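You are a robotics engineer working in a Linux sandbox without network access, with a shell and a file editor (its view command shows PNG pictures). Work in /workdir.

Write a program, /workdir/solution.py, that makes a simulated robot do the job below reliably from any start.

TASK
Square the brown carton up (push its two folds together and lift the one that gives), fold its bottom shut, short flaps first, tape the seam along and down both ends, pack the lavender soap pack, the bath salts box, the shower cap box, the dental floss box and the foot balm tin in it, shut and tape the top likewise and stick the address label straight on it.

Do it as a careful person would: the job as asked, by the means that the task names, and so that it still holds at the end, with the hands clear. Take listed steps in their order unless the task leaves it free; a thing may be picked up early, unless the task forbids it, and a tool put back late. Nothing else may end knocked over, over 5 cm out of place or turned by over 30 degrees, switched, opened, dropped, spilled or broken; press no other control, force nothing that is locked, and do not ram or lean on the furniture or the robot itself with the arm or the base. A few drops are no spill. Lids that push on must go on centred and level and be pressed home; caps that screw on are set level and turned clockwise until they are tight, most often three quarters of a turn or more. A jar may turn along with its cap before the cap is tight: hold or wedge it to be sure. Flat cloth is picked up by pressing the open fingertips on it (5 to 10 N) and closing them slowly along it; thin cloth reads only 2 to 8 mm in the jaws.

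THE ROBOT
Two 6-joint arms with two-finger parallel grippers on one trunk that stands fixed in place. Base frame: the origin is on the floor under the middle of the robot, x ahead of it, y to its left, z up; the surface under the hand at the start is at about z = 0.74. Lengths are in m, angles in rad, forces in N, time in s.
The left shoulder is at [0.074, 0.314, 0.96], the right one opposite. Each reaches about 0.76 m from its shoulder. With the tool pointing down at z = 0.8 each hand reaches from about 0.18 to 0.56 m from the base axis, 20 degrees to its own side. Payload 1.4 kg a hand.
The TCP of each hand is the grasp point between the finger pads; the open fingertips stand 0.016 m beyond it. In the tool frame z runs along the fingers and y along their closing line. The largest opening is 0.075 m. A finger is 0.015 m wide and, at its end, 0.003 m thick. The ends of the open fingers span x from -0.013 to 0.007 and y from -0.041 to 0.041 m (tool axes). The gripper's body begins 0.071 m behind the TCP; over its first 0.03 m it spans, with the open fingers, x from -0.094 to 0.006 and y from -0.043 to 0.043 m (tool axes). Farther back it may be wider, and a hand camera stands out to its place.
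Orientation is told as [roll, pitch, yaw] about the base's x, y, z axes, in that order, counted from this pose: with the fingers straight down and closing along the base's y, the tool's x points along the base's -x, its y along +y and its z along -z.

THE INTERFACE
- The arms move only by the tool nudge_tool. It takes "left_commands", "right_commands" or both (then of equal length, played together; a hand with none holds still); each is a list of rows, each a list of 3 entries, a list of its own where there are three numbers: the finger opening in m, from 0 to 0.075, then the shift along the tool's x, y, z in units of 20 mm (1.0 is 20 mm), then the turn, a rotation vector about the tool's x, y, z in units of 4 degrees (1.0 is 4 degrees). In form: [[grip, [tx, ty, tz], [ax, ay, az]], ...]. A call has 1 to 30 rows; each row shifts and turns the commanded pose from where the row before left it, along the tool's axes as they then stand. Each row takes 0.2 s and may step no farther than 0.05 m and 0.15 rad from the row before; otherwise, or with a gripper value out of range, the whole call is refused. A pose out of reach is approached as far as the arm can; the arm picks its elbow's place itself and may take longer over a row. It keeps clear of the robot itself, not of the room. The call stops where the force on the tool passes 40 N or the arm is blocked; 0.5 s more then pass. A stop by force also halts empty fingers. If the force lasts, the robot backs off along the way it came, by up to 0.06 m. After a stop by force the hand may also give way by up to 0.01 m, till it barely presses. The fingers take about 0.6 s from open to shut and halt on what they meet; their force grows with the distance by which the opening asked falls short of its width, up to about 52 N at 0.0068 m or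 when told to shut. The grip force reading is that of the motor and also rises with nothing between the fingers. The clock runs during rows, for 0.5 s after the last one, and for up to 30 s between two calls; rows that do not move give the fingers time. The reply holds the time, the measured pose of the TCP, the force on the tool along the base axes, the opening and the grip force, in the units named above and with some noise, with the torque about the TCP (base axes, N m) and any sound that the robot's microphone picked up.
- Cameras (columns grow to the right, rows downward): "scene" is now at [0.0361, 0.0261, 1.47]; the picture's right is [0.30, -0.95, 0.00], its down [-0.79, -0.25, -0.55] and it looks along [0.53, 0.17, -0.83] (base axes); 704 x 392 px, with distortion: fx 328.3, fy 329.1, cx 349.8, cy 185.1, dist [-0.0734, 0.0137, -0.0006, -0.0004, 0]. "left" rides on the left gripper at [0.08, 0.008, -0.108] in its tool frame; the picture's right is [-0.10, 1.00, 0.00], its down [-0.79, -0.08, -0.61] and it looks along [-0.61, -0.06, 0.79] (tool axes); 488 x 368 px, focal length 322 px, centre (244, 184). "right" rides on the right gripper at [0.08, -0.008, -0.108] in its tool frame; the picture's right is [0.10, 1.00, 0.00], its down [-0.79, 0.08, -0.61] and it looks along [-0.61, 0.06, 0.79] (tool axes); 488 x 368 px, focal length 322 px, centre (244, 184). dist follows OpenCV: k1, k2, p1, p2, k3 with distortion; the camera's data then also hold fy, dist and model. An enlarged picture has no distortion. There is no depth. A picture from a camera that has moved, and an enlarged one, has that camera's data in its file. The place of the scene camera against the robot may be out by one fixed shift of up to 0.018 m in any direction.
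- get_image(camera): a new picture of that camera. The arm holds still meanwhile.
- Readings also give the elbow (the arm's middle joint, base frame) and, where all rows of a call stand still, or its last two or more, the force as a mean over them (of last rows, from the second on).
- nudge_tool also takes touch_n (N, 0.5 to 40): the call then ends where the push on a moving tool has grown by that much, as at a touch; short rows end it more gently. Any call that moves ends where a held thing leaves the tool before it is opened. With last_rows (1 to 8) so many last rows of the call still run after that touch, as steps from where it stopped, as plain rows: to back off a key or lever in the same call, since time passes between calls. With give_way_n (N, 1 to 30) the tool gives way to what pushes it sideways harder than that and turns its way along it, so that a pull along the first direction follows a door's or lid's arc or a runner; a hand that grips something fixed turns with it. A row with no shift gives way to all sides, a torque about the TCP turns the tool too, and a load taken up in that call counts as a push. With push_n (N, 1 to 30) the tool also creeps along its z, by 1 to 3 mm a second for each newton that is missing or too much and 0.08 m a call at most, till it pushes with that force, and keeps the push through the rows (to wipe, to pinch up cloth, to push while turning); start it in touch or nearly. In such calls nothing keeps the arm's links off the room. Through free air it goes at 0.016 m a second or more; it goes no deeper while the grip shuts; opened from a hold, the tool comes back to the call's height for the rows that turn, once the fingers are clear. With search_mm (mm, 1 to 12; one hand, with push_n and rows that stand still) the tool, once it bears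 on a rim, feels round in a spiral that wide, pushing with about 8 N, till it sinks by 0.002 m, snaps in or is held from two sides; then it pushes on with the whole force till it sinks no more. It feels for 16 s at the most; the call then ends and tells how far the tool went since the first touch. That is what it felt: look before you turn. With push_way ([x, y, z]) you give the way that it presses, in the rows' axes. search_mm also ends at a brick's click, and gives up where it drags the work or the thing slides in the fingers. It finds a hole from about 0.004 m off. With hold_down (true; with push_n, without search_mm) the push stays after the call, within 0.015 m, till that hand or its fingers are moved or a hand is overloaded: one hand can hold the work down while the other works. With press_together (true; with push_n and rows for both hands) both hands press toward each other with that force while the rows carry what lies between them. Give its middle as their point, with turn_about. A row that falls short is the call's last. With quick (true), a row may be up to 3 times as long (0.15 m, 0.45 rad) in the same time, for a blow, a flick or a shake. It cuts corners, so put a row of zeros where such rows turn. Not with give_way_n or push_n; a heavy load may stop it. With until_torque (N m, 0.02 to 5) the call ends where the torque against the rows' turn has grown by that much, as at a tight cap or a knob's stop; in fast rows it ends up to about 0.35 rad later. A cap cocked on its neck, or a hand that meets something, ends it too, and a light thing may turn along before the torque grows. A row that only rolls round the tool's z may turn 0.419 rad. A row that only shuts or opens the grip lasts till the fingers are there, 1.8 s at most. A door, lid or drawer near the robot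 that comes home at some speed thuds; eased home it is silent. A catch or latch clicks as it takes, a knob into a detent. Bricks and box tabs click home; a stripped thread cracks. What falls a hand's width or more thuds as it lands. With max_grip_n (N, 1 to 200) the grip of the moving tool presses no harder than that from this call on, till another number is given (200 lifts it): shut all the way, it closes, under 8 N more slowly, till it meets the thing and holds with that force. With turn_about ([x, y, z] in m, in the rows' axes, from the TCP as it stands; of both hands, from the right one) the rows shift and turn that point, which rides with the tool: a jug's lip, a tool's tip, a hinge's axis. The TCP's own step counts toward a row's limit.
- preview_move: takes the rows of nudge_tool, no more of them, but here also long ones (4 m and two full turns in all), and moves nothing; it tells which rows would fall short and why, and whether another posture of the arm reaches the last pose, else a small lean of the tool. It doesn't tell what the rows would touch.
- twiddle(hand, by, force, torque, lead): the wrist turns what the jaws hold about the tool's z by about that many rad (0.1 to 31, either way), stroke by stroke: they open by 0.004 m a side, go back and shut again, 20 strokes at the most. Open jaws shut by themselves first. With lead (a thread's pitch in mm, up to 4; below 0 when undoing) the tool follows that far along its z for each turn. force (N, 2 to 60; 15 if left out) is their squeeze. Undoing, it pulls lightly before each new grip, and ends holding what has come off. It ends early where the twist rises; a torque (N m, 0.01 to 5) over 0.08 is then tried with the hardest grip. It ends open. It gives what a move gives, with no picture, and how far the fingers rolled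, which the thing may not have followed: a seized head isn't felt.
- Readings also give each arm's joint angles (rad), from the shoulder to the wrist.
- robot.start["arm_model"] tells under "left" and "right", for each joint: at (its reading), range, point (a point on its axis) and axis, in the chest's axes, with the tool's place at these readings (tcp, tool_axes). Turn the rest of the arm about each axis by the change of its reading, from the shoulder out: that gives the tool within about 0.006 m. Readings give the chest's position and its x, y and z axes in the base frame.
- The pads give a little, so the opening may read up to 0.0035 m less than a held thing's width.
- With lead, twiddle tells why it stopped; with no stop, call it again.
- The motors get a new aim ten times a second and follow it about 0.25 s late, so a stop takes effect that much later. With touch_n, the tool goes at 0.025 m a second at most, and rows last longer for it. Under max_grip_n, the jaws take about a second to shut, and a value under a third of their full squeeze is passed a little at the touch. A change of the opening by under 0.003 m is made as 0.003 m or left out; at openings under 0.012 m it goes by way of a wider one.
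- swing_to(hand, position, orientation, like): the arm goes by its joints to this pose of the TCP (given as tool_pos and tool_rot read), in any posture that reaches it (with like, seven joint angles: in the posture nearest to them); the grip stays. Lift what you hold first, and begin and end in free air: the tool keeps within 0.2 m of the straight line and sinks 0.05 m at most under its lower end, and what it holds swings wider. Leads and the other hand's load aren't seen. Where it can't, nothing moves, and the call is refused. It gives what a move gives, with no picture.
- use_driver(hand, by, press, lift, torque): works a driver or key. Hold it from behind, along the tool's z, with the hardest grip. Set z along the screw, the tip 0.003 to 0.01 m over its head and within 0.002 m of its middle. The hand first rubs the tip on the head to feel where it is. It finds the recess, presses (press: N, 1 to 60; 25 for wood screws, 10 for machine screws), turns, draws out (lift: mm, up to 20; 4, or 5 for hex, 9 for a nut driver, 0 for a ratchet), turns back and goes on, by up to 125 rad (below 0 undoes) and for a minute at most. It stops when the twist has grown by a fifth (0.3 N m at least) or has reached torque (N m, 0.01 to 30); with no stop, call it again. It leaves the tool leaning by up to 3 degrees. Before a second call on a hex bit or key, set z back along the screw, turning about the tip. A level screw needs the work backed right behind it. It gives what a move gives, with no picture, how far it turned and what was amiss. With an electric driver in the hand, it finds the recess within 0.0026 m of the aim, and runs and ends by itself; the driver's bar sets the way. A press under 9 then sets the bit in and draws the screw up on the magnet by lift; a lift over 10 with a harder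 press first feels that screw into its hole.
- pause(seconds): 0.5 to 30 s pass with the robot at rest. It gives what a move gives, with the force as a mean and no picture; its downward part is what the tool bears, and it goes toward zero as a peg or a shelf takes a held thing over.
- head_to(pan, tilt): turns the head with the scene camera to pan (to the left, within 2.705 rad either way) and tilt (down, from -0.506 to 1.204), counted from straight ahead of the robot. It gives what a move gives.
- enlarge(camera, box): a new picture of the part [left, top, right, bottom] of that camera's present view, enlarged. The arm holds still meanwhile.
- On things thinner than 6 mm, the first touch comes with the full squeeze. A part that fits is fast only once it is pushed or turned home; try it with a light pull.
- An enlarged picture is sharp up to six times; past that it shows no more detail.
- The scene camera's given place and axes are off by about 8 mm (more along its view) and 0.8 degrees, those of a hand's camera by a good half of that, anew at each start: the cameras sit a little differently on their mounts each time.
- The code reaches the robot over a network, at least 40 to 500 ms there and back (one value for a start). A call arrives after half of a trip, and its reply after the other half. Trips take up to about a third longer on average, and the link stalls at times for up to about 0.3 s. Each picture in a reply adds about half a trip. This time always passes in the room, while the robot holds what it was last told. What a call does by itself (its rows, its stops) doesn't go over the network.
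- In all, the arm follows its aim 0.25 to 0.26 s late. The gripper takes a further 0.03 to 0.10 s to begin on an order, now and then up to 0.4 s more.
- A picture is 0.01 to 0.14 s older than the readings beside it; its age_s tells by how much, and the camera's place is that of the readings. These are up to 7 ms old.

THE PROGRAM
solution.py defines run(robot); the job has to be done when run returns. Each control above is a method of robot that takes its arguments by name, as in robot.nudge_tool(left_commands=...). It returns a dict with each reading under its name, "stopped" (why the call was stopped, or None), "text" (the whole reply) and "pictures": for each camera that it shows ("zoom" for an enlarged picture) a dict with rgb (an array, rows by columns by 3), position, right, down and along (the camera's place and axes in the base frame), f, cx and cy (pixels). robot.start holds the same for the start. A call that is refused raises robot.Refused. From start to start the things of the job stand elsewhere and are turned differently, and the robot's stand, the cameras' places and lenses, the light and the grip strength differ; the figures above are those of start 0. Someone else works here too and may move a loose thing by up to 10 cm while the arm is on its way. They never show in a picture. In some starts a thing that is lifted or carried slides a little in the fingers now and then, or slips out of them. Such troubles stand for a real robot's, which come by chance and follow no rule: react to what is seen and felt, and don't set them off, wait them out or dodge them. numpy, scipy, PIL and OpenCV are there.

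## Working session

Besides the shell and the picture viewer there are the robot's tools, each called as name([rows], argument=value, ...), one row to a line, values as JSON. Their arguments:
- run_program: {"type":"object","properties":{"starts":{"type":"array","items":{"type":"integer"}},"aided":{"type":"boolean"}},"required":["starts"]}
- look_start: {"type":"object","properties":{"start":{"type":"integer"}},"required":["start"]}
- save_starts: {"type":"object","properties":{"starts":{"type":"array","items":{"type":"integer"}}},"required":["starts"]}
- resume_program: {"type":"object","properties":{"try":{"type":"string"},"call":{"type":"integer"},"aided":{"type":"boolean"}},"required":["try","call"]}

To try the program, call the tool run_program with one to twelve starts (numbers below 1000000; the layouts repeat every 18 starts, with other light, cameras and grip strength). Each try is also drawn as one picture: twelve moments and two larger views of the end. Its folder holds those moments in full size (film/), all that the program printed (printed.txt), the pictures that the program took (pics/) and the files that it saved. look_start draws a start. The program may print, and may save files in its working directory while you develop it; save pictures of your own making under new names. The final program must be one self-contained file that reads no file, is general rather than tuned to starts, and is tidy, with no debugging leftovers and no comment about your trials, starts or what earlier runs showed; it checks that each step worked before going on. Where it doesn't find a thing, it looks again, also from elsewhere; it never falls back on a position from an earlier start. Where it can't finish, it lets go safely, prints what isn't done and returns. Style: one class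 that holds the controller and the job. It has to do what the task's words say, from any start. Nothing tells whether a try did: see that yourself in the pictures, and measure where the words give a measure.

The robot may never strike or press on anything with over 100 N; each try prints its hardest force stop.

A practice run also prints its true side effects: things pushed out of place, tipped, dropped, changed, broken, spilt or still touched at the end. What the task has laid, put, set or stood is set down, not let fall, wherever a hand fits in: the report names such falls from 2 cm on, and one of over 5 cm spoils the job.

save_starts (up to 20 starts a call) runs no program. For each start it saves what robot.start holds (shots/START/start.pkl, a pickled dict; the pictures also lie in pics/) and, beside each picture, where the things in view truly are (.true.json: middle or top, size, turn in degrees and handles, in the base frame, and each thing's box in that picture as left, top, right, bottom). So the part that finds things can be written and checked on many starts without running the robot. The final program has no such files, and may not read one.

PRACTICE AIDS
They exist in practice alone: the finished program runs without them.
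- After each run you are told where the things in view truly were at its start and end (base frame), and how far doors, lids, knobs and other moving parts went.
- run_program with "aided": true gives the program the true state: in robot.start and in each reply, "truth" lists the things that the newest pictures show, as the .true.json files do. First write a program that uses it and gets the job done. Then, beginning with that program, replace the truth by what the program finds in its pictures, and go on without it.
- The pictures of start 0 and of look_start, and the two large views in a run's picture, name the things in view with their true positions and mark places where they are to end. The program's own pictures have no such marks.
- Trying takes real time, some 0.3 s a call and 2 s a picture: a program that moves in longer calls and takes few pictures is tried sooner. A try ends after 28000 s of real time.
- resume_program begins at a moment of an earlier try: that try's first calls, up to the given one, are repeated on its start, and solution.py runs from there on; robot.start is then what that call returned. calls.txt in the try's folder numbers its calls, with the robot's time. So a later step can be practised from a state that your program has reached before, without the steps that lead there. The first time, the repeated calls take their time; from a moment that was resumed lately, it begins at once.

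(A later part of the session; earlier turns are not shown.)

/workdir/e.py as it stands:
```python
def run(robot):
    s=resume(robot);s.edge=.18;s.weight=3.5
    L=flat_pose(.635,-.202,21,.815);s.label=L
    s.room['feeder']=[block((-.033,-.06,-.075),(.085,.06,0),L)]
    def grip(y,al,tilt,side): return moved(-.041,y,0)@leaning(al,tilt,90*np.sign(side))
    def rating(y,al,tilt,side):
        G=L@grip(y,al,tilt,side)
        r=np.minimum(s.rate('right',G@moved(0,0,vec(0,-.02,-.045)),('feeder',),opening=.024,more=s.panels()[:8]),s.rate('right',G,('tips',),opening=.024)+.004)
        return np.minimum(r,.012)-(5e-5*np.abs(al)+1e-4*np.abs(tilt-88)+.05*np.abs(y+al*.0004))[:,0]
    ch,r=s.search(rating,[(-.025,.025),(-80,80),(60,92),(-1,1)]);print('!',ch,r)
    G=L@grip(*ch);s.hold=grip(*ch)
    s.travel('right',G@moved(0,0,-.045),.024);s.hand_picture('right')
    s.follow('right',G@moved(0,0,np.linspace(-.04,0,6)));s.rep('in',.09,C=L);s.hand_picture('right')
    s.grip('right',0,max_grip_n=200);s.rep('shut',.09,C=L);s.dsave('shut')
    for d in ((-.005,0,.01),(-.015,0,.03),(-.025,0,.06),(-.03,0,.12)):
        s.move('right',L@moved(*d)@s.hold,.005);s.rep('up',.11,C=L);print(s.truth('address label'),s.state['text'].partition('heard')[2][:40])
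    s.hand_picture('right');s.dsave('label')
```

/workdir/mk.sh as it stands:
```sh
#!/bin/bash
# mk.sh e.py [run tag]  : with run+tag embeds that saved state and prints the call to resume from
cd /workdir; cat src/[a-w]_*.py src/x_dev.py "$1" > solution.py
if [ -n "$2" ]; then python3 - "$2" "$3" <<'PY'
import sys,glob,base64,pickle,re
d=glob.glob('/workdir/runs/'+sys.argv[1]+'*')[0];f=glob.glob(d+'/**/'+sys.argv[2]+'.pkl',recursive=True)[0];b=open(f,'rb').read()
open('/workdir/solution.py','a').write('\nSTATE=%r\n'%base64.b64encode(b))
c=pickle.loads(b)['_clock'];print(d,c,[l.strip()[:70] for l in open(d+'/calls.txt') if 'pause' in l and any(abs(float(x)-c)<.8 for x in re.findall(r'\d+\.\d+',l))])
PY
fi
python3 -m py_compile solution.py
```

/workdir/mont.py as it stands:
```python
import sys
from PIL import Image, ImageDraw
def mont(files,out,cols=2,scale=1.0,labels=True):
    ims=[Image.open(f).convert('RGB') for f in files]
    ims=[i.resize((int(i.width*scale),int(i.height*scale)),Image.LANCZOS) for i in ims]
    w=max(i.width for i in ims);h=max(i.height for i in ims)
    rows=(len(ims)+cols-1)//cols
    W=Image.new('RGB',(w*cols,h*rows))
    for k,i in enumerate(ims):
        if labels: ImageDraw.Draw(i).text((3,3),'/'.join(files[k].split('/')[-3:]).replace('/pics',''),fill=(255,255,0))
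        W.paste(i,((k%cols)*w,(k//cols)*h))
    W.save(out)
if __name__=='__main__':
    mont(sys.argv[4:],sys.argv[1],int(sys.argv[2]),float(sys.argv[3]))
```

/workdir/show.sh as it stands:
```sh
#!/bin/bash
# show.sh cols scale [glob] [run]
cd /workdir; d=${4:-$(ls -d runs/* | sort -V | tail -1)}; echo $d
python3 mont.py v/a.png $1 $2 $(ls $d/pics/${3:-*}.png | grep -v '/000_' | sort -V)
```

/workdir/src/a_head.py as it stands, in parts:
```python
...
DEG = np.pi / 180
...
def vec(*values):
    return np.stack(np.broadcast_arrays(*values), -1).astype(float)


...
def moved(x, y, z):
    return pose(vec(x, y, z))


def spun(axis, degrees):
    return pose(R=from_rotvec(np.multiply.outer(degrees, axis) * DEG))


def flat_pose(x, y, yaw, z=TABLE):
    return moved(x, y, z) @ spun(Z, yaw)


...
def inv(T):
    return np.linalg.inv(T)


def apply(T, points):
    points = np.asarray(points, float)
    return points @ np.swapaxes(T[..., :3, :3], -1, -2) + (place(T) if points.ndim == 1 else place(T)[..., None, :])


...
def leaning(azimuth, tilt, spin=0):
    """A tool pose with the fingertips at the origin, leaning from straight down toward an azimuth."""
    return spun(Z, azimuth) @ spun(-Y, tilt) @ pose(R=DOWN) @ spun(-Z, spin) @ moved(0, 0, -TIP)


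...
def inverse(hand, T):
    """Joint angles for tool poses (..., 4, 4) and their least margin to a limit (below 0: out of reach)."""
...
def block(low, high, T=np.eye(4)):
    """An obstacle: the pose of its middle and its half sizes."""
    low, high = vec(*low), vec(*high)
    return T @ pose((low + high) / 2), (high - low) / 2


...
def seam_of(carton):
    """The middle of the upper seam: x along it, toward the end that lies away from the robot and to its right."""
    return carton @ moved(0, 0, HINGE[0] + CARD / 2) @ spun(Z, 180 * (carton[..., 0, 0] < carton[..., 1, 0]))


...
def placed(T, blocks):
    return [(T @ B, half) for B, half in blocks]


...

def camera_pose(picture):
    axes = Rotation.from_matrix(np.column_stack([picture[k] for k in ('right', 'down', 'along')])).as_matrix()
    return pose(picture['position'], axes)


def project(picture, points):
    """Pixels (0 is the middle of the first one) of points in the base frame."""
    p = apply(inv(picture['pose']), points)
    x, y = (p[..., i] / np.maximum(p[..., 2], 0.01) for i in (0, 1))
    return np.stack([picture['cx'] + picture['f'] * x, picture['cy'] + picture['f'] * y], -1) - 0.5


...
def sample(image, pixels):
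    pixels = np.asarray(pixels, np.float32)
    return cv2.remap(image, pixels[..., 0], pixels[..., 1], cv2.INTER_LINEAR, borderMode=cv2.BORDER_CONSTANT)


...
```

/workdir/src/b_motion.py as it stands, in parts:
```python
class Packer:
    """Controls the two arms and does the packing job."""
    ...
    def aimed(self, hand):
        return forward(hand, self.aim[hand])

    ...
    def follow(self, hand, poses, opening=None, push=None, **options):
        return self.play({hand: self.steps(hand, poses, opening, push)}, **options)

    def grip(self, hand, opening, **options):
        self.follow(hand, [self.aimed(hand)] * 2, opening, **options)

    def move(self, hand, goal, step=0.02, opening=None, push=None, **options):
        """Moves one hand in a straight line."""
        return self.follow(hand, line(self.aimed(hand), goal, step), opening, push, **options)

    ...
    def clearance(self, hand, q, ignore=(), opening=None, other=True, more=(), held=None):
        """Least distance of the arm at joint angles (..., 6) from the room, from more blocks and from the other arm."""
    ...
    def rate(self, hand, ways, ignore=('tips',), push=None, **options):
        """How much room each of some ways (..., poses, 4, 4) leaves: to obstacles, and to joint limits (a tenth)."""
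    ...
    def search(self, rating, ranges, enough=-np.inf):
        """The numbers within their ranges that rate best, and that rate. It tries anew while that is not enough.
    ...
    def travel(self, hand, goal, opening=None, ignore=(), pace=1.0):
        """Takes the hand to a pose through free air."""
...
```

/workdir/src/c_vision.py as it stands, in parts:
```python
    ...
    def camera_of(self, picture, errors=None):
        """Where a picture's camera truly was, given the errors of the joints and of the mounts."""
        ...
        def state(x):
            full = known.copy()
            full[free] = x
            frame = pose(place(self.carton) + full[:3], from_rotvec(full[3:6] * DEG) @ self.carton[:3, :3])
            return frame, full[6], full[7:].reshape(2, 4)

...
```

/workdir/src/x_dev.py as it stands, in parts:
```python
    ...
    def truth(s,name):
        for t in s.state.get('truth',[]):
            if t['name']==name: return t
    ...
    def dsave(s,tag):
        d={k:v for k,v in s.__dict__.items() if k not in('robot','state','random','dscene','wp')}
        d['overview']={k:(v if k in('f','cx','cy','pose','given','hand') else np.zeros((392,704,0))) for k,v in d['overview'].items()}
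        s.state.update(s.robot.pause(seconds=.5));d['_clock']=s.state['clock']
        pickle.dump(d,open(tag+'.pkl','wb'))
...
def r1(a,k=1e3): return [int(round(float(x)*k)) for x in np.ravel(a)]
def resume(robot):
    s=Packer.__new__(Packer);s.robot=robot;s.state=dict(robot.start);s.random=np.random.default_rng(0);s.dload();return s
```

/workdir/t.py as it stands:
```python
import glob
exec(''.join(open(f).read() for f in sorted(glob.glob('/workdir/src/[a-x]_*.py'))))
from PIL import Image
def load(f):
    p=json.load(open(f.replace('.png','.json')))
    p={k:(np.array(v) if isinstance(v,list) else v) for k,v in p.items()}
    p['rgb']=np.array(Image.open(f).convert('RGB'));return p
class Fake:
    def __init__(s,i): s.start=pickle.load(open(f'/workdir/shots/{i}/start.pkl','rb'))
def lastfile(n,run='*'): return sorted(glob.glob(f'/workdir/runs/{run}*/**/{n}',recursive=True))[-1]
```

View /workdir/v/a.png

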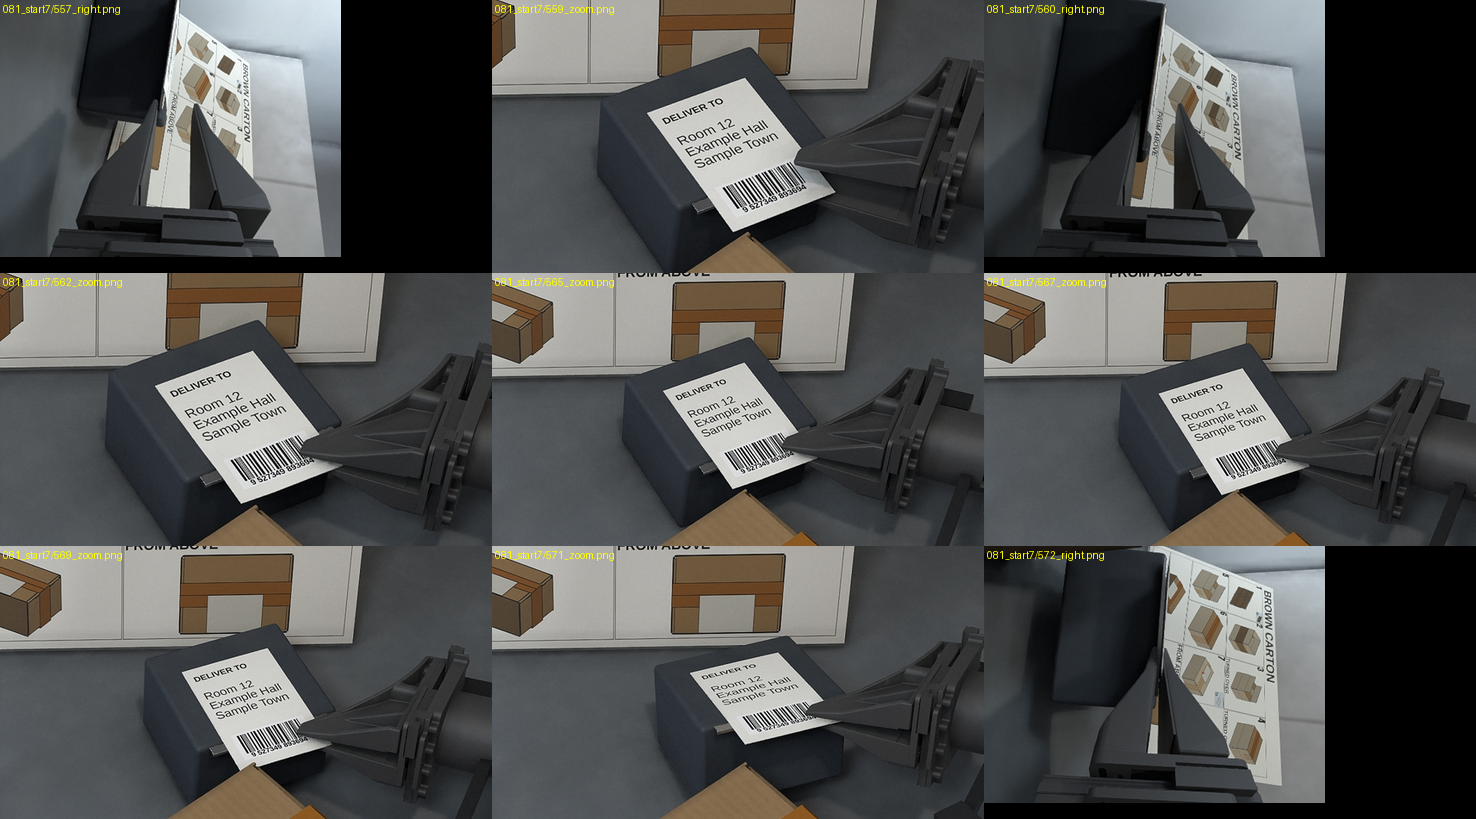

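```bash
cd /workdir && cat > s4.py <<'E'
from t import *
s=Packer.__new__(Packer);s.__dict__.update(pickle.load(open(lastfile('free.pkl','078'),'rb')))
L=flat_pose(.635,-.202,21,.815);ims=[]
for f in sys.argv[1:]:
    raw=load(f);p={k:raw[k] for k in('f','cx','cy')};p.update(given=camera_pose(raw),hand=None);p['pose']=s.camera_of(p)
    u,v=np.meshgrid(np.linspace(.08,-.08,480),np.linspace(.1,-.1,600))
    a=sample(raw['rgb'],project(p,apply(L,vec(v,u,0).reshape(-1,3)).reshape(600,480,3)));a=(255*(a/255)**.6).astype(np.uint8)
    a[::30,:10]=255;a[:10,::30]=255;a[300,:30]=(255,0,0);a[:30,240]=(255,0,0);ims.append(a)
Image.fromarray(np.hstack(ims)).save('v/a.png')
E
python3 s4.py runs/079_start7/pics/555_zoom.png runs/081_start7/pics/562_zoom.png; python3 -c "
from PIL import Image
import numpy as np
a=Image.open('v/a.png');b=Image.open('runs/079_start7/pics/563_left.png').crop((190,0,400,240)).resize((525,600),3);b=b.point(lambda v:255*(v/255)**.6)
c=Image.new('RGB',(a.size[0]+525,600));c.paste(a,(0,0));c.paste(b,(a.size[0],0));c.save('v/a.png')"
```

```text
(no output)
```

View /workdir/v/a.png

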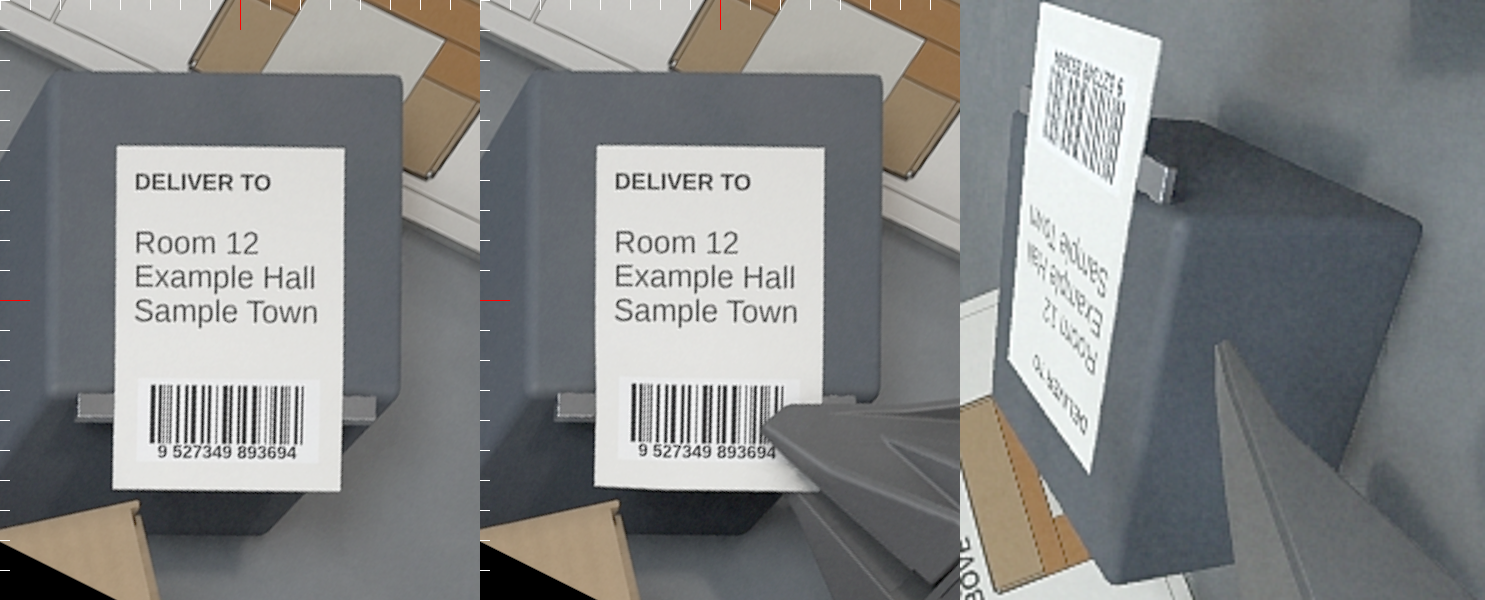

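```bash
cd /workdir && sed -i 's/moved(-.041,y,0)/moved(-.049,y,0)/' e.py && sed -i "s/print(s.truth('address label'),/t=s.truth('address label');print(t and (t['centre'],t['yaw'],t['tilt'],t['size']),/" e.py && ./mk.sh e.py 078 free && python3 dry.py 7
```

```text
/workdir/runs/078_start7 1059.7 ['488 1059.7 s pause']
dry ok 7 calls
! [-0.0148 42.242  83.6446 -0.138 ] 0.009345601835076472
```

resume_program(try="078_start7", call=488, aided=true)

```text
start 7: the program ran to its end; ended at 1078 s after 18 calls; force stops 0; side effects: pc label is still touched; picture: runs/082_start7/film.png
truly, at the start (base frame, m): brown carton middle [0.426, 0.039, 0.742], turned -92.0 degrees; lavender soap pack middle [0.353, 0.226, 0.754], turned 92.0 degrees; brown carton inside top [0.381, 0.041, 0.818], turned -92.0 degrees; bath salts box middle [0.33, 0.336, 0.759], turned 92.0 degrees; shower cap box middle [0.433, 0.288, 0.751], turned -112.0 degrees; dental floss box middle [0.385, 0.445, 0.75], turned 28.0 degrees; foot balm tin middle [0.248, 0.269, 0.752], turned 164.0 degrees; address label middle [0.635, -0.202, 0.815], turned -69.0 degrees; blue tape gun middle [0.433, -0.408, 0.769], turned -7.0 degrees; brown carton left bottom flap middle [0.342, 0.078, 0.748], turned to 0.0 degrees (shut 90.0, open 0.0); brown carton right bottom flap middle [0.333, -0.142, 0.744], turned to -0.0 degrees (shut 90.0, open 0.0); brown carton left wall middle [0.427, 0.074, 0.748], turned to 2.0 degrees (shut 90.0, open 0.0); brown carton front bottom flap middle [0.337, 0.043, 0.742], turned to 0.0 degrees (shut 90.0, open 0.0); brown carton right wall middle [0.418, -0.146, 0.744], turned to 2.0 degrees (shut 90.0, open 0.0); brown carton back bottom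 flap middle [0.331, -0.107, 0.751], turned to 0.0 degrees (shut 90.0, open 0.0); brown carton back wall middle [0.419, -0.111, 0.751], turned to 178.0 degrees (shut 90.0, open 0.0)
truly, at the end (base frame, m): brown carton middle [0.355, -0.181, 0.792], turned 123.0 degrees; address label middle [0.603, -0.216, 0.91], turned -68.0 degrees; brown carton left top flap middle [0.458, -0.201, 0.839], turned to 90.0 degrees (shut 90.0, open 0.0); brown carton left wall middle [0.48, -0.232, 0.792], turned to 89.1 degrees (shut 90.0, open 0.0); label feeder middle [0.659, -0.193, 0.777], turned -69.0 degrees; brown carton back top flap middle [0.45, -0.116, 0.843], turned to 90.3 degrees (shut 90.0, open 0.0); brown carton front top flap middle [0.387, -0.161, 0.843], turned to 90.2 degrees (shut 90.0, open 0.0); brown carton back wall middle [0.482, -0.096, 0.792], turned to 90.9 degrees (shut 90.0, open 0.0); brown carton right top flap middle [0.379, -0.077, 0.839], turned to 90.0 degrees (shut 90.0, open 0.0); blue tape gun middle [0.362, -0.423, 0.769], turned 32.0 degrees; wall lamp plug middle [0.498, 0.612, 1.122], turned -90.0 degrees; brown carton right wall middle [0.357, -0.045, 0.792], turned to 89.1 degrees (shut 90.0, open 0.0); carton leaflet middle [0.865, -0.127, 0.873], turned -94.0 degrees; wall lamp cord middle [0.495, 0.546, 1.343]
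truly, parts that move: brown carton left bottom flap turns from 90 (shut) to 0 (open) degrees: 0 at the start, 0 to 0 on the way, 0 at the end; brown carton right bottom flap turns from 90 (shut) to 0 (open) degrees: -0 at the start, -0 to -0 on the way, -0 at the end; brown carton left wall turns from 90 (shut) to 0 (open) degrees: 2 at the start, 2 to 89.1 on the way, 89.1 at the end; brown carton front bottom flap turns from 90 (shut) to 0 (open) degrees: 0 at the start, 0 to 0 on the way, 0 at the end; brown carton right wall turns from 90 (shut) to 0 (open) degrees: 2 at the start, 2 to 89.1 on the way, 89.1 at the end; brown carton back bottom flap turns from 90 (shut) to 0 (open) degrees: 0 at the start, 0 to 0 on the way, 0 at the end; brown carton back wall turns from 90 (shut) to 0 (open) degrees: 178 at the start, 90.9 to 178 on the way, 90.9 at the end; brown carton front top flap turns from 90 (shut) to 0 (open) degrees: 90.2 at the start, 90.2 to 90.2 on the way, 90.2 at the end
! [-0.0148 42.242  83.6446 -0.138 ] 0.009345601835076472
in l[-139,720,183]F[0,0,-1]w50.3 r[-46,-17,5]F[0,0,1]w23.9 C[355,-181,792]y123t90 
shut l[-139,720,183]F[0,0,-2]w50.3 r[-45,-18,4]F[0,0,0]w0.1 C[355,-181,792]y123t90 
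up l[-139,720,183]F[0,0,-2]w50.3 r[-53,-15,6]F[1,0,0]w0.1 C[355,-181,792]y123t90 
([0.627, -0.202, 0.819], -70.0, 3, [0.076, 0.114, 0.0]) 
up l[-139,720,183]F[0,0,-2]w50.3 r[-63,-15,26]F[1,0,1]w0.1 C[355,-181,792]y123t90 
([0.617, -0.207, 0.829], -69.0, 16, [0.076, 0.114, 0.0]) 
up l[-139,720,183]F[0,0,-1]w50.3 r[-72,-17,57]F[1,0,1]w0.1 C[355,-181,792]y123t90 
([0.608, -0.215, 0.851], -68.0, 26, [0.076, 0.114, 0.0]) 
up l[-139,720,183]F[0,0,-2]w50.3 r[-76,-15,116]F[2,0,1]w0.1 C[355,-181,792]y123t90 
([0.603, -0.216, 0.91], -68.0, 26, [0.076, 0.114, 0.0])
```

```bash
cd /workdir && ./show.sh 3 .6
```

```text
runs/082_start7
```

View /workdir/v/a.png

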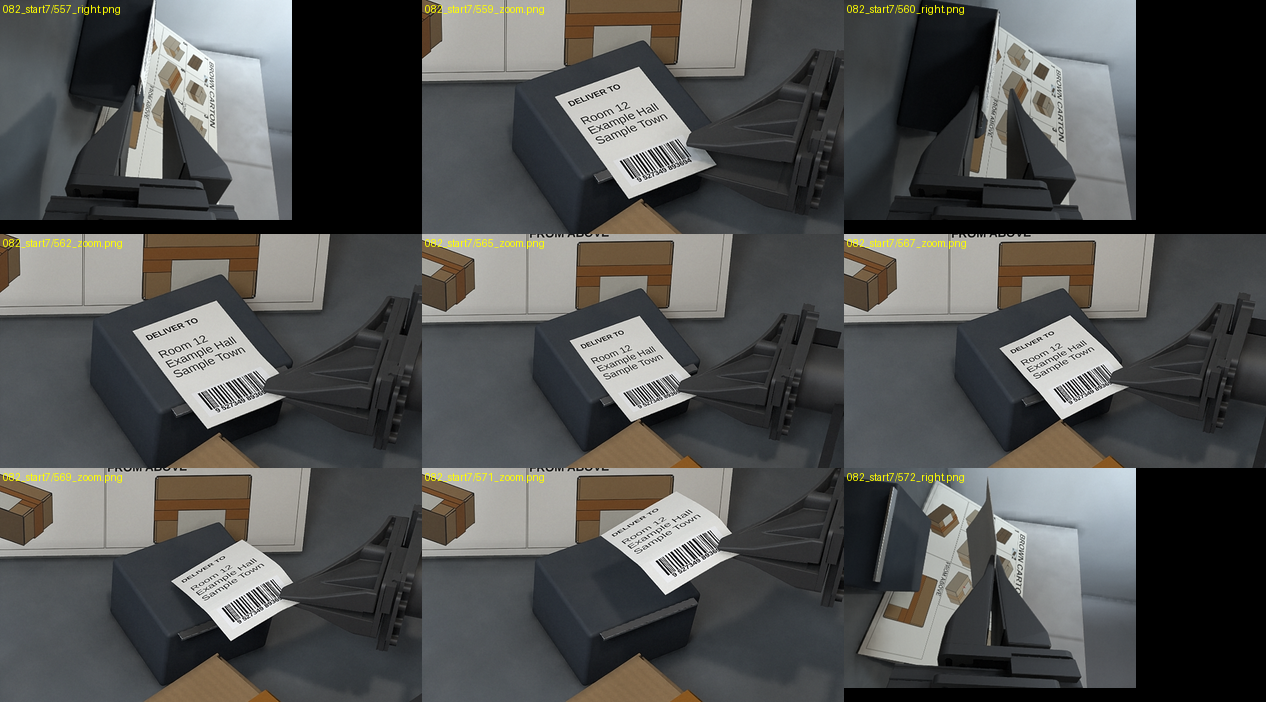

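```bash
cd /workdir && cat > e.py <<'E'
def run(robot):
    s=resume(robot);s.edge=.18;s.weight=3.5
    S=seam_of(s.carton);P=S@moved(0,-.028,0)
    def hand(beta,h,back=0): return P@moved(-.049-back,0,h)@spun(Y,beta)@moved(.049,0,0)@s.hold
    def rep(t):
        s.rep(t,.1,C=P);t=s.truth('address label');print(t and (r1(apply(inv(P),t['centre'])),t['yaw'],t['tilt']),s.state['text'].partition('heard')[2][:40])
    keys=[(10,.09,-.018),(10,.062,-.018),(12,.045,-.009),(16,.025,-.003),(20,.009,0)]
    for k in keys:
        q,m=inverse('right',hand(*k));print('!',m,s.clearance('right',q,more=[block((-.114,-.079,-.1),(.114,.079,0),S)]))
    s.travel('right',hand(*keys[0]));rep('over')
    for k in keys[1:]:
        s.move('right',hand(*k),.004);rep('low')
    s.dsave('laid')
    s.move('right',s.aimed('right')@moved(0,.004,0)if 0 else s.aimed('right'),opening=.008);rep('open')
    for d in (.01,.012,.015):
        s.move('right',s.aimed('right')@moved(0,0,-d),.003);rep('back')
    s.dsave('off')
E
./mk.sh e.py 082 label && python3 dry.py 7
```

```text
/workdir/runs/082_start7 1077.8 ['506 1077.8 s pause']
! -0.16406648379247368 0.04544320547580719
! -0.16406648379247368 0.019658027529716494
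! -0.27235388736371346 0.0058244116008281735
! -0.40197110653887247 -0.00575012123584747
! -0.4939017321804733 -0.011610865280032155
<module>:33 with contextlib.redirect_stdout(out): g['run'](d)
run:1650 s.travel('right',hand(*keys[0]));rep('over')
travel:724 raise Trouble(f'the {hand} hand cannot reach that far')
Trouble('the right hand cannot reach that far')
```

```bash
cd /workdir && cat > s5.py <<'E'
from t import *
s=Packer(Fake(7));r=np.arange(.2,.75,.01)
for z in (.815,.855):
  for yaw in (0,30,60,-30,-60):
    out=[]
    for tilt in (90,80,70,60,50,40):
        best=[]
        for side in (1,-1):
            T=moved(.06+r*np.cos(.3),-.3+r*np.sin(.3),z)@leaning(17+yaw,tilt,90*side)
            ok=s.rate('right',T[:,None],opening=.01,other=False)>.008
            best.append(f'{r[ok].min():.2f}-{r[ok].max():.2f}' if ok.any() else '---------')
        out.append('/'.join(best))
    print(z,yaw,*out,sep='  ')
E
python3 s5.py
```

```text
0.815  0  0.61-0.74/0.61-0.74  0.54-0.74/0.54-0.74  0.44-0.74/0.44-0.74  0.34-0.74/0.35-0.74  0.32-0.72/0.32-0.72  0.27-0.68/0.27-0.68
0.815  30  0.61-0.74/0.55-0.70  0.52-0.74/0.43-0.71  0.40-0.74/0.28-0.70  0.37-0.74/0.27-0.69  0.58-0.72/0.26-0.66  ---------/0.24-0.63
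0.815  60  0.54-0.69/0.47-0.60  0.23-0.23/0.23-0.60  ---------/0.24-0.58  ---------/0.24-0.57  ---------/0.23-0.56  ---------/0.22-0.54
0.815  -30  0.55-0.70/0.61-0.74  0.43-0.71/0.52-0.74  0.35-0.70/0.40-0.74  0.29-0.69/0.38-0.74  0.26-0.66/0.64-0.72  0.22-0.63/---------
0.815  -60  0.48-0.60/0.54-0.69  0.28-0.60/---------  0.28-0.58/---------  0.27-0.57/---------  0.26-0.56/---------  0.24-0.54/---------
0.855  0  0.60-0.74/0.60-0.74  0.50-0.74/0.51-0.74  0.38-0.74/0.38-0.74  0.34-0.74/0.34-0.74  0.30-0.72/0.30-0.72  0.23-0.68/0.23-0.68
0.855  30  0.59-0.74/0.53-0.71  0.48-0.74/0.37-0.71  0.36-0.74/0.28-0.70  0.37-0.74/0.25-0.69  0.58-0.71/0.20-0.66  ---------/0.20-0.63
0.855  60  0.23-0.70/0.47-0.61  0.23-0.23/0.24-0.61  ---------/0.24-0.58  ---------/0.22-0.57  ---------/0.20-0.55  ---------/0.20-0.54
0.855  -30  0.53-0.71/0.59-0.74  0.37-0.71/0.48-0.74  0.30-0.70/0.36-0.74  0.25-0.68/0.38-0.74  0.21-0.66/0.64-0.71  0.20-0.63/---------
0.855  -60  0.48-0.61/0.52-0.70  0.28-0.60/---------  0.28-0.58/---------  0.26-0.57/---------  0.20-0.55/---------  0.20-0.54/---------
```

```bash
cd /workdir && cat >> src/a_head.py <<'E'
E
python3 - <<'E'
p='/workdir/src/a_head.py';t=open(p).read()
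t=t.replace('''def camera_pose(picture):''','''# Address label: x along it, away from the end that sticks out of the feeder; how deep the fingers take that end.
LABEL, LABEL_DEPTH = vec(0.114, 0.076), 0.015
FEEDER = [block((-0.026, -0.06, -0.075), (0.085, 0.06, 0)), block((-0.034, -0.05, -0.004), (-0.025, 0.05, 0))]


def label_grip(azimuth, side, pitch, back=0.0, height=0.0):
    """The tool at the label's free end, in the label's frame, with that end bent up by a pitch."""
    sine = np.sin(azimuth * DEG)
    tip = moved(-0.01 * np.abs(sine), -0.022 * sine, 0) @ leaning(azimuth, 90, 90 * np.sign(side)) @ moved(0.003, 0, 0)
    return moved(LABEL_DEPTH - LABEL[0] / 2 - back, 0, height) @ spun(Y, pitch) @ tip


def camera_pose(picture):''');open(p,'w').write(t)
E
cat > e.py <<'E'
def run(robot):
    s=resume(robot);s.edge=.18;s.weight=3.5
    L=flat_pose(.635,-.202,21,.815);s.label=L;s.room['feeder']=placed(L,FEEDER)
    S=seam_of(s.carton);box=[block((-.114,-.079,-.1),(.114,.079,0),S)]
    def spot(turn,al): return S@spun(Z,180*(turn>0))@moved(0,-.028*np.sign(al),0)
    def rating(al,side,b0,b1,turn):
        G=L@label_grip(al,side,b0,0,.0002*b0)
        r=np.min([s.rate('right',G@moved(0,0,vec(0,-.02,-.045)),('feeder',),opening=.026,more=box),s.rate('right',G,('tips',),opening=.026)+.004,
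          s.rate('right',spot(turn,al)@label_grip(al,side,b1,vec(-.04,0),vec(.1,.01)),('tips',),opening=.008,more=box)+.004],0)
        return np.minimum(r,.012)-(2e-5*np.abs(al)+1e-4*b0+1e-4*b1)[:,0]
    (al,side,b0,b1,turn),r=s.search(rating,[(-80,80),(-1,1),(3,30),(15,50),(-1,1)]);print('!',al,side,b0,b1,turn,r)
    G=L@label_grip(al,side,b0,0,.0002*b0);P=spot(turn,al)
    def rep(t):
        s.rep(t,.1,C=P);t=s.truth('address label');print(t and (r1(apply(inv(P),t['centre'])),t['yaw'],t['tilt']),s.state['text'].partition('heard')[2][:40])
    s.travel('right',G@moved(0,0,-.045),.026)
    s.follow('right',G@moved(0,0,np.linspace(-.04,0,6)));s.rep('in',0,C=L)
    s.grip('right',0,max_grip_n=200);s.rep('shut',.09,C=L)
    s.follow('right',L@label_grip(al,side,b0,vec(.003,.008,.015,.02,.025,.03),vec(.006,.015,.03,.05,.08,.12)))
    s.travel('right',P@label_grip(al,side,b1,-.03,.11));rep('over');s.P=P;s.ch=(al,side,b1);s.dsave('over')
    for h in (.085,.065,.045,.025,.011):
        s.move('right',P@label_grip(al,side,b1,np.sqrt(.097**2-min(h,.08)**2)-.099,h),.004);rep('low')
    s.dsave('laid')
    s.move('right',s.aimed('right'),opening=.008);rep('open')
    for d in (.012,.012,.02):
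        s.move('right',s.aimed('right')@moved(0,0,-d),.003);rep('back')
    s.dsave('off')
E
./mk.sh e.py 078 free && python3 dry.py 7
```

```text
/workdir/runs/078_start7 1059.7 ['488 1059.7 s pause']
dry ok 14 calls
! 35.64845474266441 0.8427465383374872 14.138641553724836 21.172156885659767 -0.9752557956490558 0.004808321073014739
!cmdgap [212, 162, -5] run 1677
```

resume_program(try="078_start7", call=488, aided=true)

```text
start 7: the program ran to its end; ended at 1094 s after 28 calls; force stops 0; side effects: none; picture: runs/083_start7/film.png
truly, at the start (base frame, m): brown carton middle [0.426, 0.039, 0.742], turned -92.0 degrees; lavender soap pack middle [0.353, 0.226, 0.754], turned 92.0 degrees; brown carton inside top [0.381, 0.041, 0.818], turned -92.0 degrees; bath salts box middle [0.33, 0.336, 0.759], turned 92.0 degrees; shower cap box middle [0.433, 0.288, 0.751], turned -112.0 degrees; dental floss box middle [0.385, 0.445, 0.75], turned 28.0 degrees; foot balm tin middle [0.248, 0.269, 0.752], turned 164.0 degrees; address label middle [0.635, -0.202, 0.815], turned -69.0 degrees; blue tape gun middle [0.433, -0.408, 0.769], turned -7.0 degrees; brown carton left bottom flap middle [0.342, 0.078, 0.748], turned to 0.0 degrees (shut 90.0, open 0.0); brown carton right bottom flap middle [0.333, -0.142, 0.744], turned to -0.0 degrees (shut 90.0, open 0.0); brown carton left wall middle [0.427, 0.074, 0.748], turned to 2.0 degrees (shut 90.0, open 0.0); brown carton front bottom flap middle [0.337, 0.043, 0.742], turned to 0.0 degrees (shut 90.0, open 0.0); brown carton right wall middle [0.418, -0.146, 0.744], turned to 2.0 degrees (shut 90.0, open 0.0); brown carton back bottom flap middle [0.331, -0.107, 0.751], turned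 to 0.0 degrees (shut 90.0, open 0.0); brown carton back wall middle [0.419, -0.111, 0.751], turned to 178.0 degrees (shut 90.0, open 0.0)
truly, at the end (base frame, m): brown carton middle [0.354, -0.181, 0.792], turned 123.0 degrees; address label middle [0.399, -0.144, 0.845], turned -147.0 degrees; brown carton right top flap middle [0.379, -0.076, 0.839], turned to 89.9 degrees (shut 90.0, open 0.0); brown carton front top flap middle [0.386, -0.16, 0.843], turned to 90.2 degrees (shut 90.0, open 0.0); brown carton right wall middle [0.357, -0.044, 0.792], turned to 89.1 degrees (shut 90.0, open 0.0); brown carton back top flap middle [0.45, -0.116, 0.843], turned to 90.2 degrees (shut 90.0, open 0.0); brown carton front bottom flap middle [0.386, -0.16, 0.742], turned to 90.0 degrees (shut 90.0, open 0.0); brown carton left top flap middle [0.458, -0.2, 0.839], turned to 89.9 degrees (shut 90.0, open 0.0); brown carton back wall middle [0.482, -0.096, 0.792], turned to 90.9 degrees (shut 90.0, open 0.0); brown carton left wall middle [0.479, -0.232, 0.792], turned to 89.1 degrees (shut 90.0, open 0.0); wall lamp plug middle [0.498, 0.612, 1.122], turned -90.0 degrees; blue tape gun middle [0.362, -0.423, 0.769], turned 32.0 degrees; label feeder middle [0.659, -0.193, 0.777], turned -69.0 degrees; wall lamp cord middle [0.495, 0.546, 1.343]
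truly, parts that move: brown carton left bottom flap turns from 90 (shut) to 0 (open) degrees: 0 at the start, 0 to 0 on the way, 0 at the end; brown carton right bottom flap turns from 90 (shut) to 0 (open) degrees: -0 at the start, -0 to -0 on the way, -0 at the end; brown carton left wall turns from 90 (shut) to 0 (open) degrees: 2 at the start, 2 to 89.1 on the way, 89.1 at the end; brown carton front bottom flap turns from 90 (shut) to 0 (open) degrees: 0 at the start, 0 to 90 on the way, 90 at the end; brown carton right wall turns from 90 (shut) to 0 (open) degrees: 2 at the start, 2 to 89.1 on the way, 89.1 at the end; brown carton back bottom flap turns from 90 (shut) to 0 (open) degrees: 0 at the start, 0 to 0 on the way, 0 at the end; brown carton back wall turns from 90 (shut) to 0 (open) degrees: 178 at the start, 90.9 to 178 on the way, 90.9 at the end; brown carton front top flap turns from 90 (shut) to 0 (open) degrees: 90.2 at the start, 90.2 to 90.2 on the way, 90.2 at the end
! 35.64845474266441 0.8427465383374872 14.138641553724836 21.172156885659767 -0.9752557956490558 0.004808321073014739
in l[-139,720,183]F[0,0,-2]w50.3 r[-44,-16,7]F[-1,0,0]w25.9 C[355,-181,792]y123t90 
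shut l[-139,720,183]F[0,0,-2]w50.3 r[-44,-16,5]F[0,0,-1]w0.1 C[355,-181,792]y123t90 
over l[-557,195,154]F[0,0,-2]w50.3 r[-14,-15,111]F[2,2,-1]w0.1 C[355,-181,792]y123t90 
([20, 7, 83], -142.0, 37) 
low l[-557,195,154]F[0,0,-2]w50.3 r[0,-15,88]F[2,2,0]w0.1 C[355,-181,792]y123t90 
([34, 9, 62], -143.0, 37) 
low l[-557,195,154]F[0,0,-2]w50.3 r[-18,-14,68]F[2,2,0]w0.1 C[355,-181,792]y123t90 
([16, 10, 40], -142.0, 38) 
low l[-557,195,154]F[0,0,-2]w50.3 r[-31,-14,47]F[3,3,-1]w0.1 C[355,-181,792]y123t90 
([7, 12, 28], -145.0, 29) 
low l[-557,195,154]F[0,0,-2]w50.3 r[-39,-13,28]F[2,4,0]w0.1 C[355,-181,792]y123t90 
([2, 14, 18], -146.0, 18) 
low l[-557,195,154]F[0,0,-2]w50.3 r[-42,-14,14]F[2,2,0]w0.1 C[355,-181,792]y123t90 
([0, 13, 11], -147.0, 9) 
open l[-557,195,153]F[0,0,-2]w50.3 r[-44,-12,15]F[2,3,0]w8.3 C[354,-181,792]y123t90 
([0, 13, 9], -147.0, 8) 
back l[-557,195,153]F[0,0,-2]w50.3 r[-51,-20,16]F[2,4,0]w8.3 C[354,-181,792]y123t90 
([-1, 14, 9], -147.0, 7) 
back l[-557,195,153]F[0,0,-2]w50.3 r[-60,-27,20]F[2,3,0]w8.3 C[354,-181,792]y123t90 
([-1, 14, 9], -147.0, 5) 
!cmdgap [212, 162, -5] run 1677
back l[-557,195,153]F[0,0,-2]w50.3 r[-75,-39,25]F[2,4,-1]w8.3 C[354,-181,792]y123t90 
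([-2, 13, 1], -147.0, 1)
```

```bash
cd /workdir && ./show.sh 4 .5
```

```text
runs/083_start7
```

View /workdir/v/a.png

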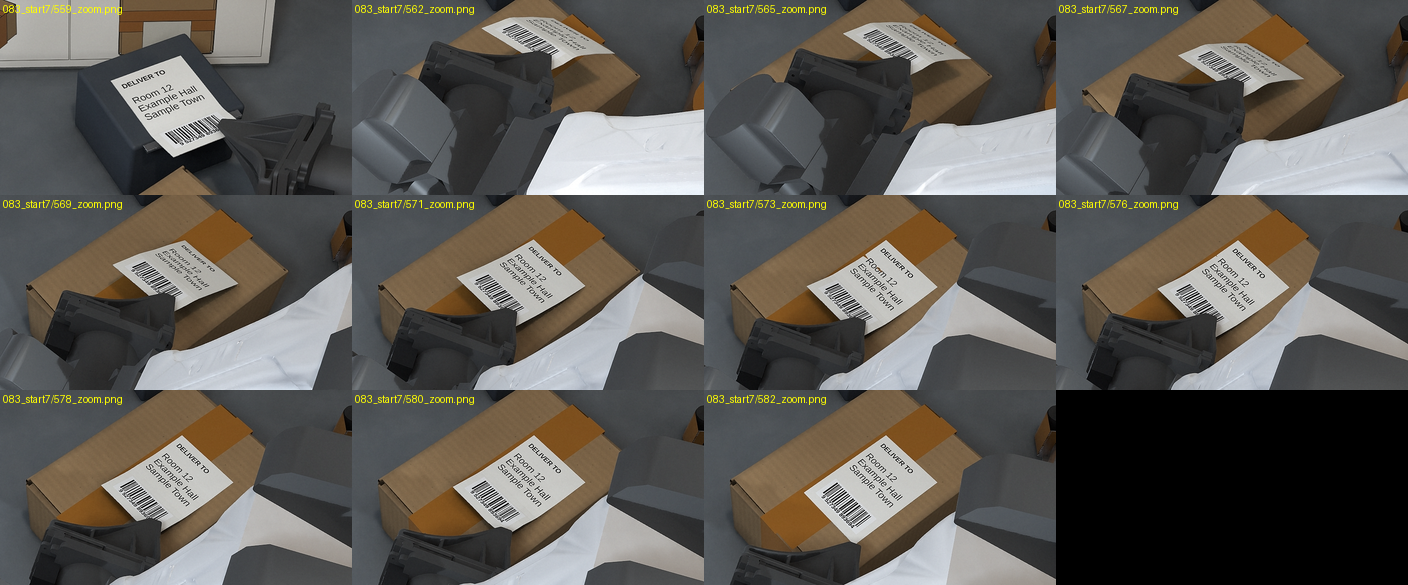

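```bash
cd /workdir && cp e.py src_old/e_label.py && python3 mont.py v/a.png 4 .56 $(for i in $(seq 0 17); do ls shots/$i/pics/*scene.png; done); cat mont.py; cat top.py | head -30
```

```text
import sys
from PIL import Image, ImageDraw
def mont(files,out,cols=2,scale=1.0,labels=True):
    ims=[Image.open(f).convert('RGB') for f in files]
    ims=[i.resize((int(i.width*scale),int(i.height*scale)),Image.LANCZOS) for i in ims]
    w=max(i.width for i in ims);h=max(i.height for i in ims)
    rows=(len(ims)+cols-1)//cols
    W=Image.new('RGB',(w*cols,h*rows))
    for k,i in enumerate(ims):
        if labels: ImageDraw.Draw(i).text((3,3),'/'.join(files[k].split('/')[-3:]).replace('/pics',''),fill=(255,255,0))
        W.paste(i,((k%cols)*w,(k//cols)*h))
    W.save(out)
if __name__=='__main__':
    mont(sys.argv[4:],sys.argv[1],int(sys.argv[2]),float(sys.argv[3]))
exec(open('/workdir/t.py').read())
def truth(i):
    t=json.load(open(glob.glob(f'/workdir/shots/{i}/pics/*scene.true.json')[0]))
    if isinstance(t,dict): t=[v for v in t.values() if isinstance(v,list)][0]
    return {x['name']:x for x in t}
def topview(p,res=.004,x0=.1,x1=.9,y0=-.85,y1=.6,z=TABLE):
    xs,ys=np.arange(x1,x0,-res),np.arange(y1,y0,-res)
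    P=np.stack(np.broadcast_arrays(xs[:,None],ys[None],z),-1)
    c=apply(inv(camera_pose(p)),P);x,y=c[...,0]/c[...,2],c[...,1]/c[...,2];r2=x*x+y*y
    d=p.get('dist');d=np.zeros(5) if d is None else d
    k=1+d[0]*r2+d[1]*r2*r2
    px=np.stack([p['cx']+p['f']*x*k,p['cy']+p.get('fy',p['f'])*y*k],-1)-.5
    return sample(p['rgb'],px)
if __name__=='__main__':
    tiles=[]
    for i in range(18):
        im=topview(Fake(i).start['pictures']['scene']);im=(255*(im/255)**.6).astype(np.uint8).copy()
        for x in np.arange(.2,.9,.1): cv2.line(im,(0,int((.9-x)/.004)),(6,int((.9-x)/.004)),(255,255,0))
        for y in (.3,0,-.3,-.6): cv2.line(im,(int((.6-y)/.004),193),(int((.6-y)/.004),200),(255,255,0))
        cv2.putText(im,str(i),(10,20),0,.6,(255,0,0),2);tiles.append(im)
        t=truth(i);f=lambda n:(' '.join(f"{v*1e3:.0f}" for v in t[n]['centre'][:2])+f" {t[n]['yaw']:.0f}") if n in t else '-'
        print(i,'C',f('brown carton'),'| L',f('address label'),'| G',f('blue tape gun'),'| goods ymin',min([round(t[n]['centre'][1]*1e3) for n in t if n.split()[-1] in('pack','box','tin')] or [0]))
    tiles+=[tiles[0]*0]*2
    Image.fromarray(np.vstack([np.hstack(tiles[k:k+4]) for k in range(0,20,4)])).save('/workdir/v/a.png')
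```

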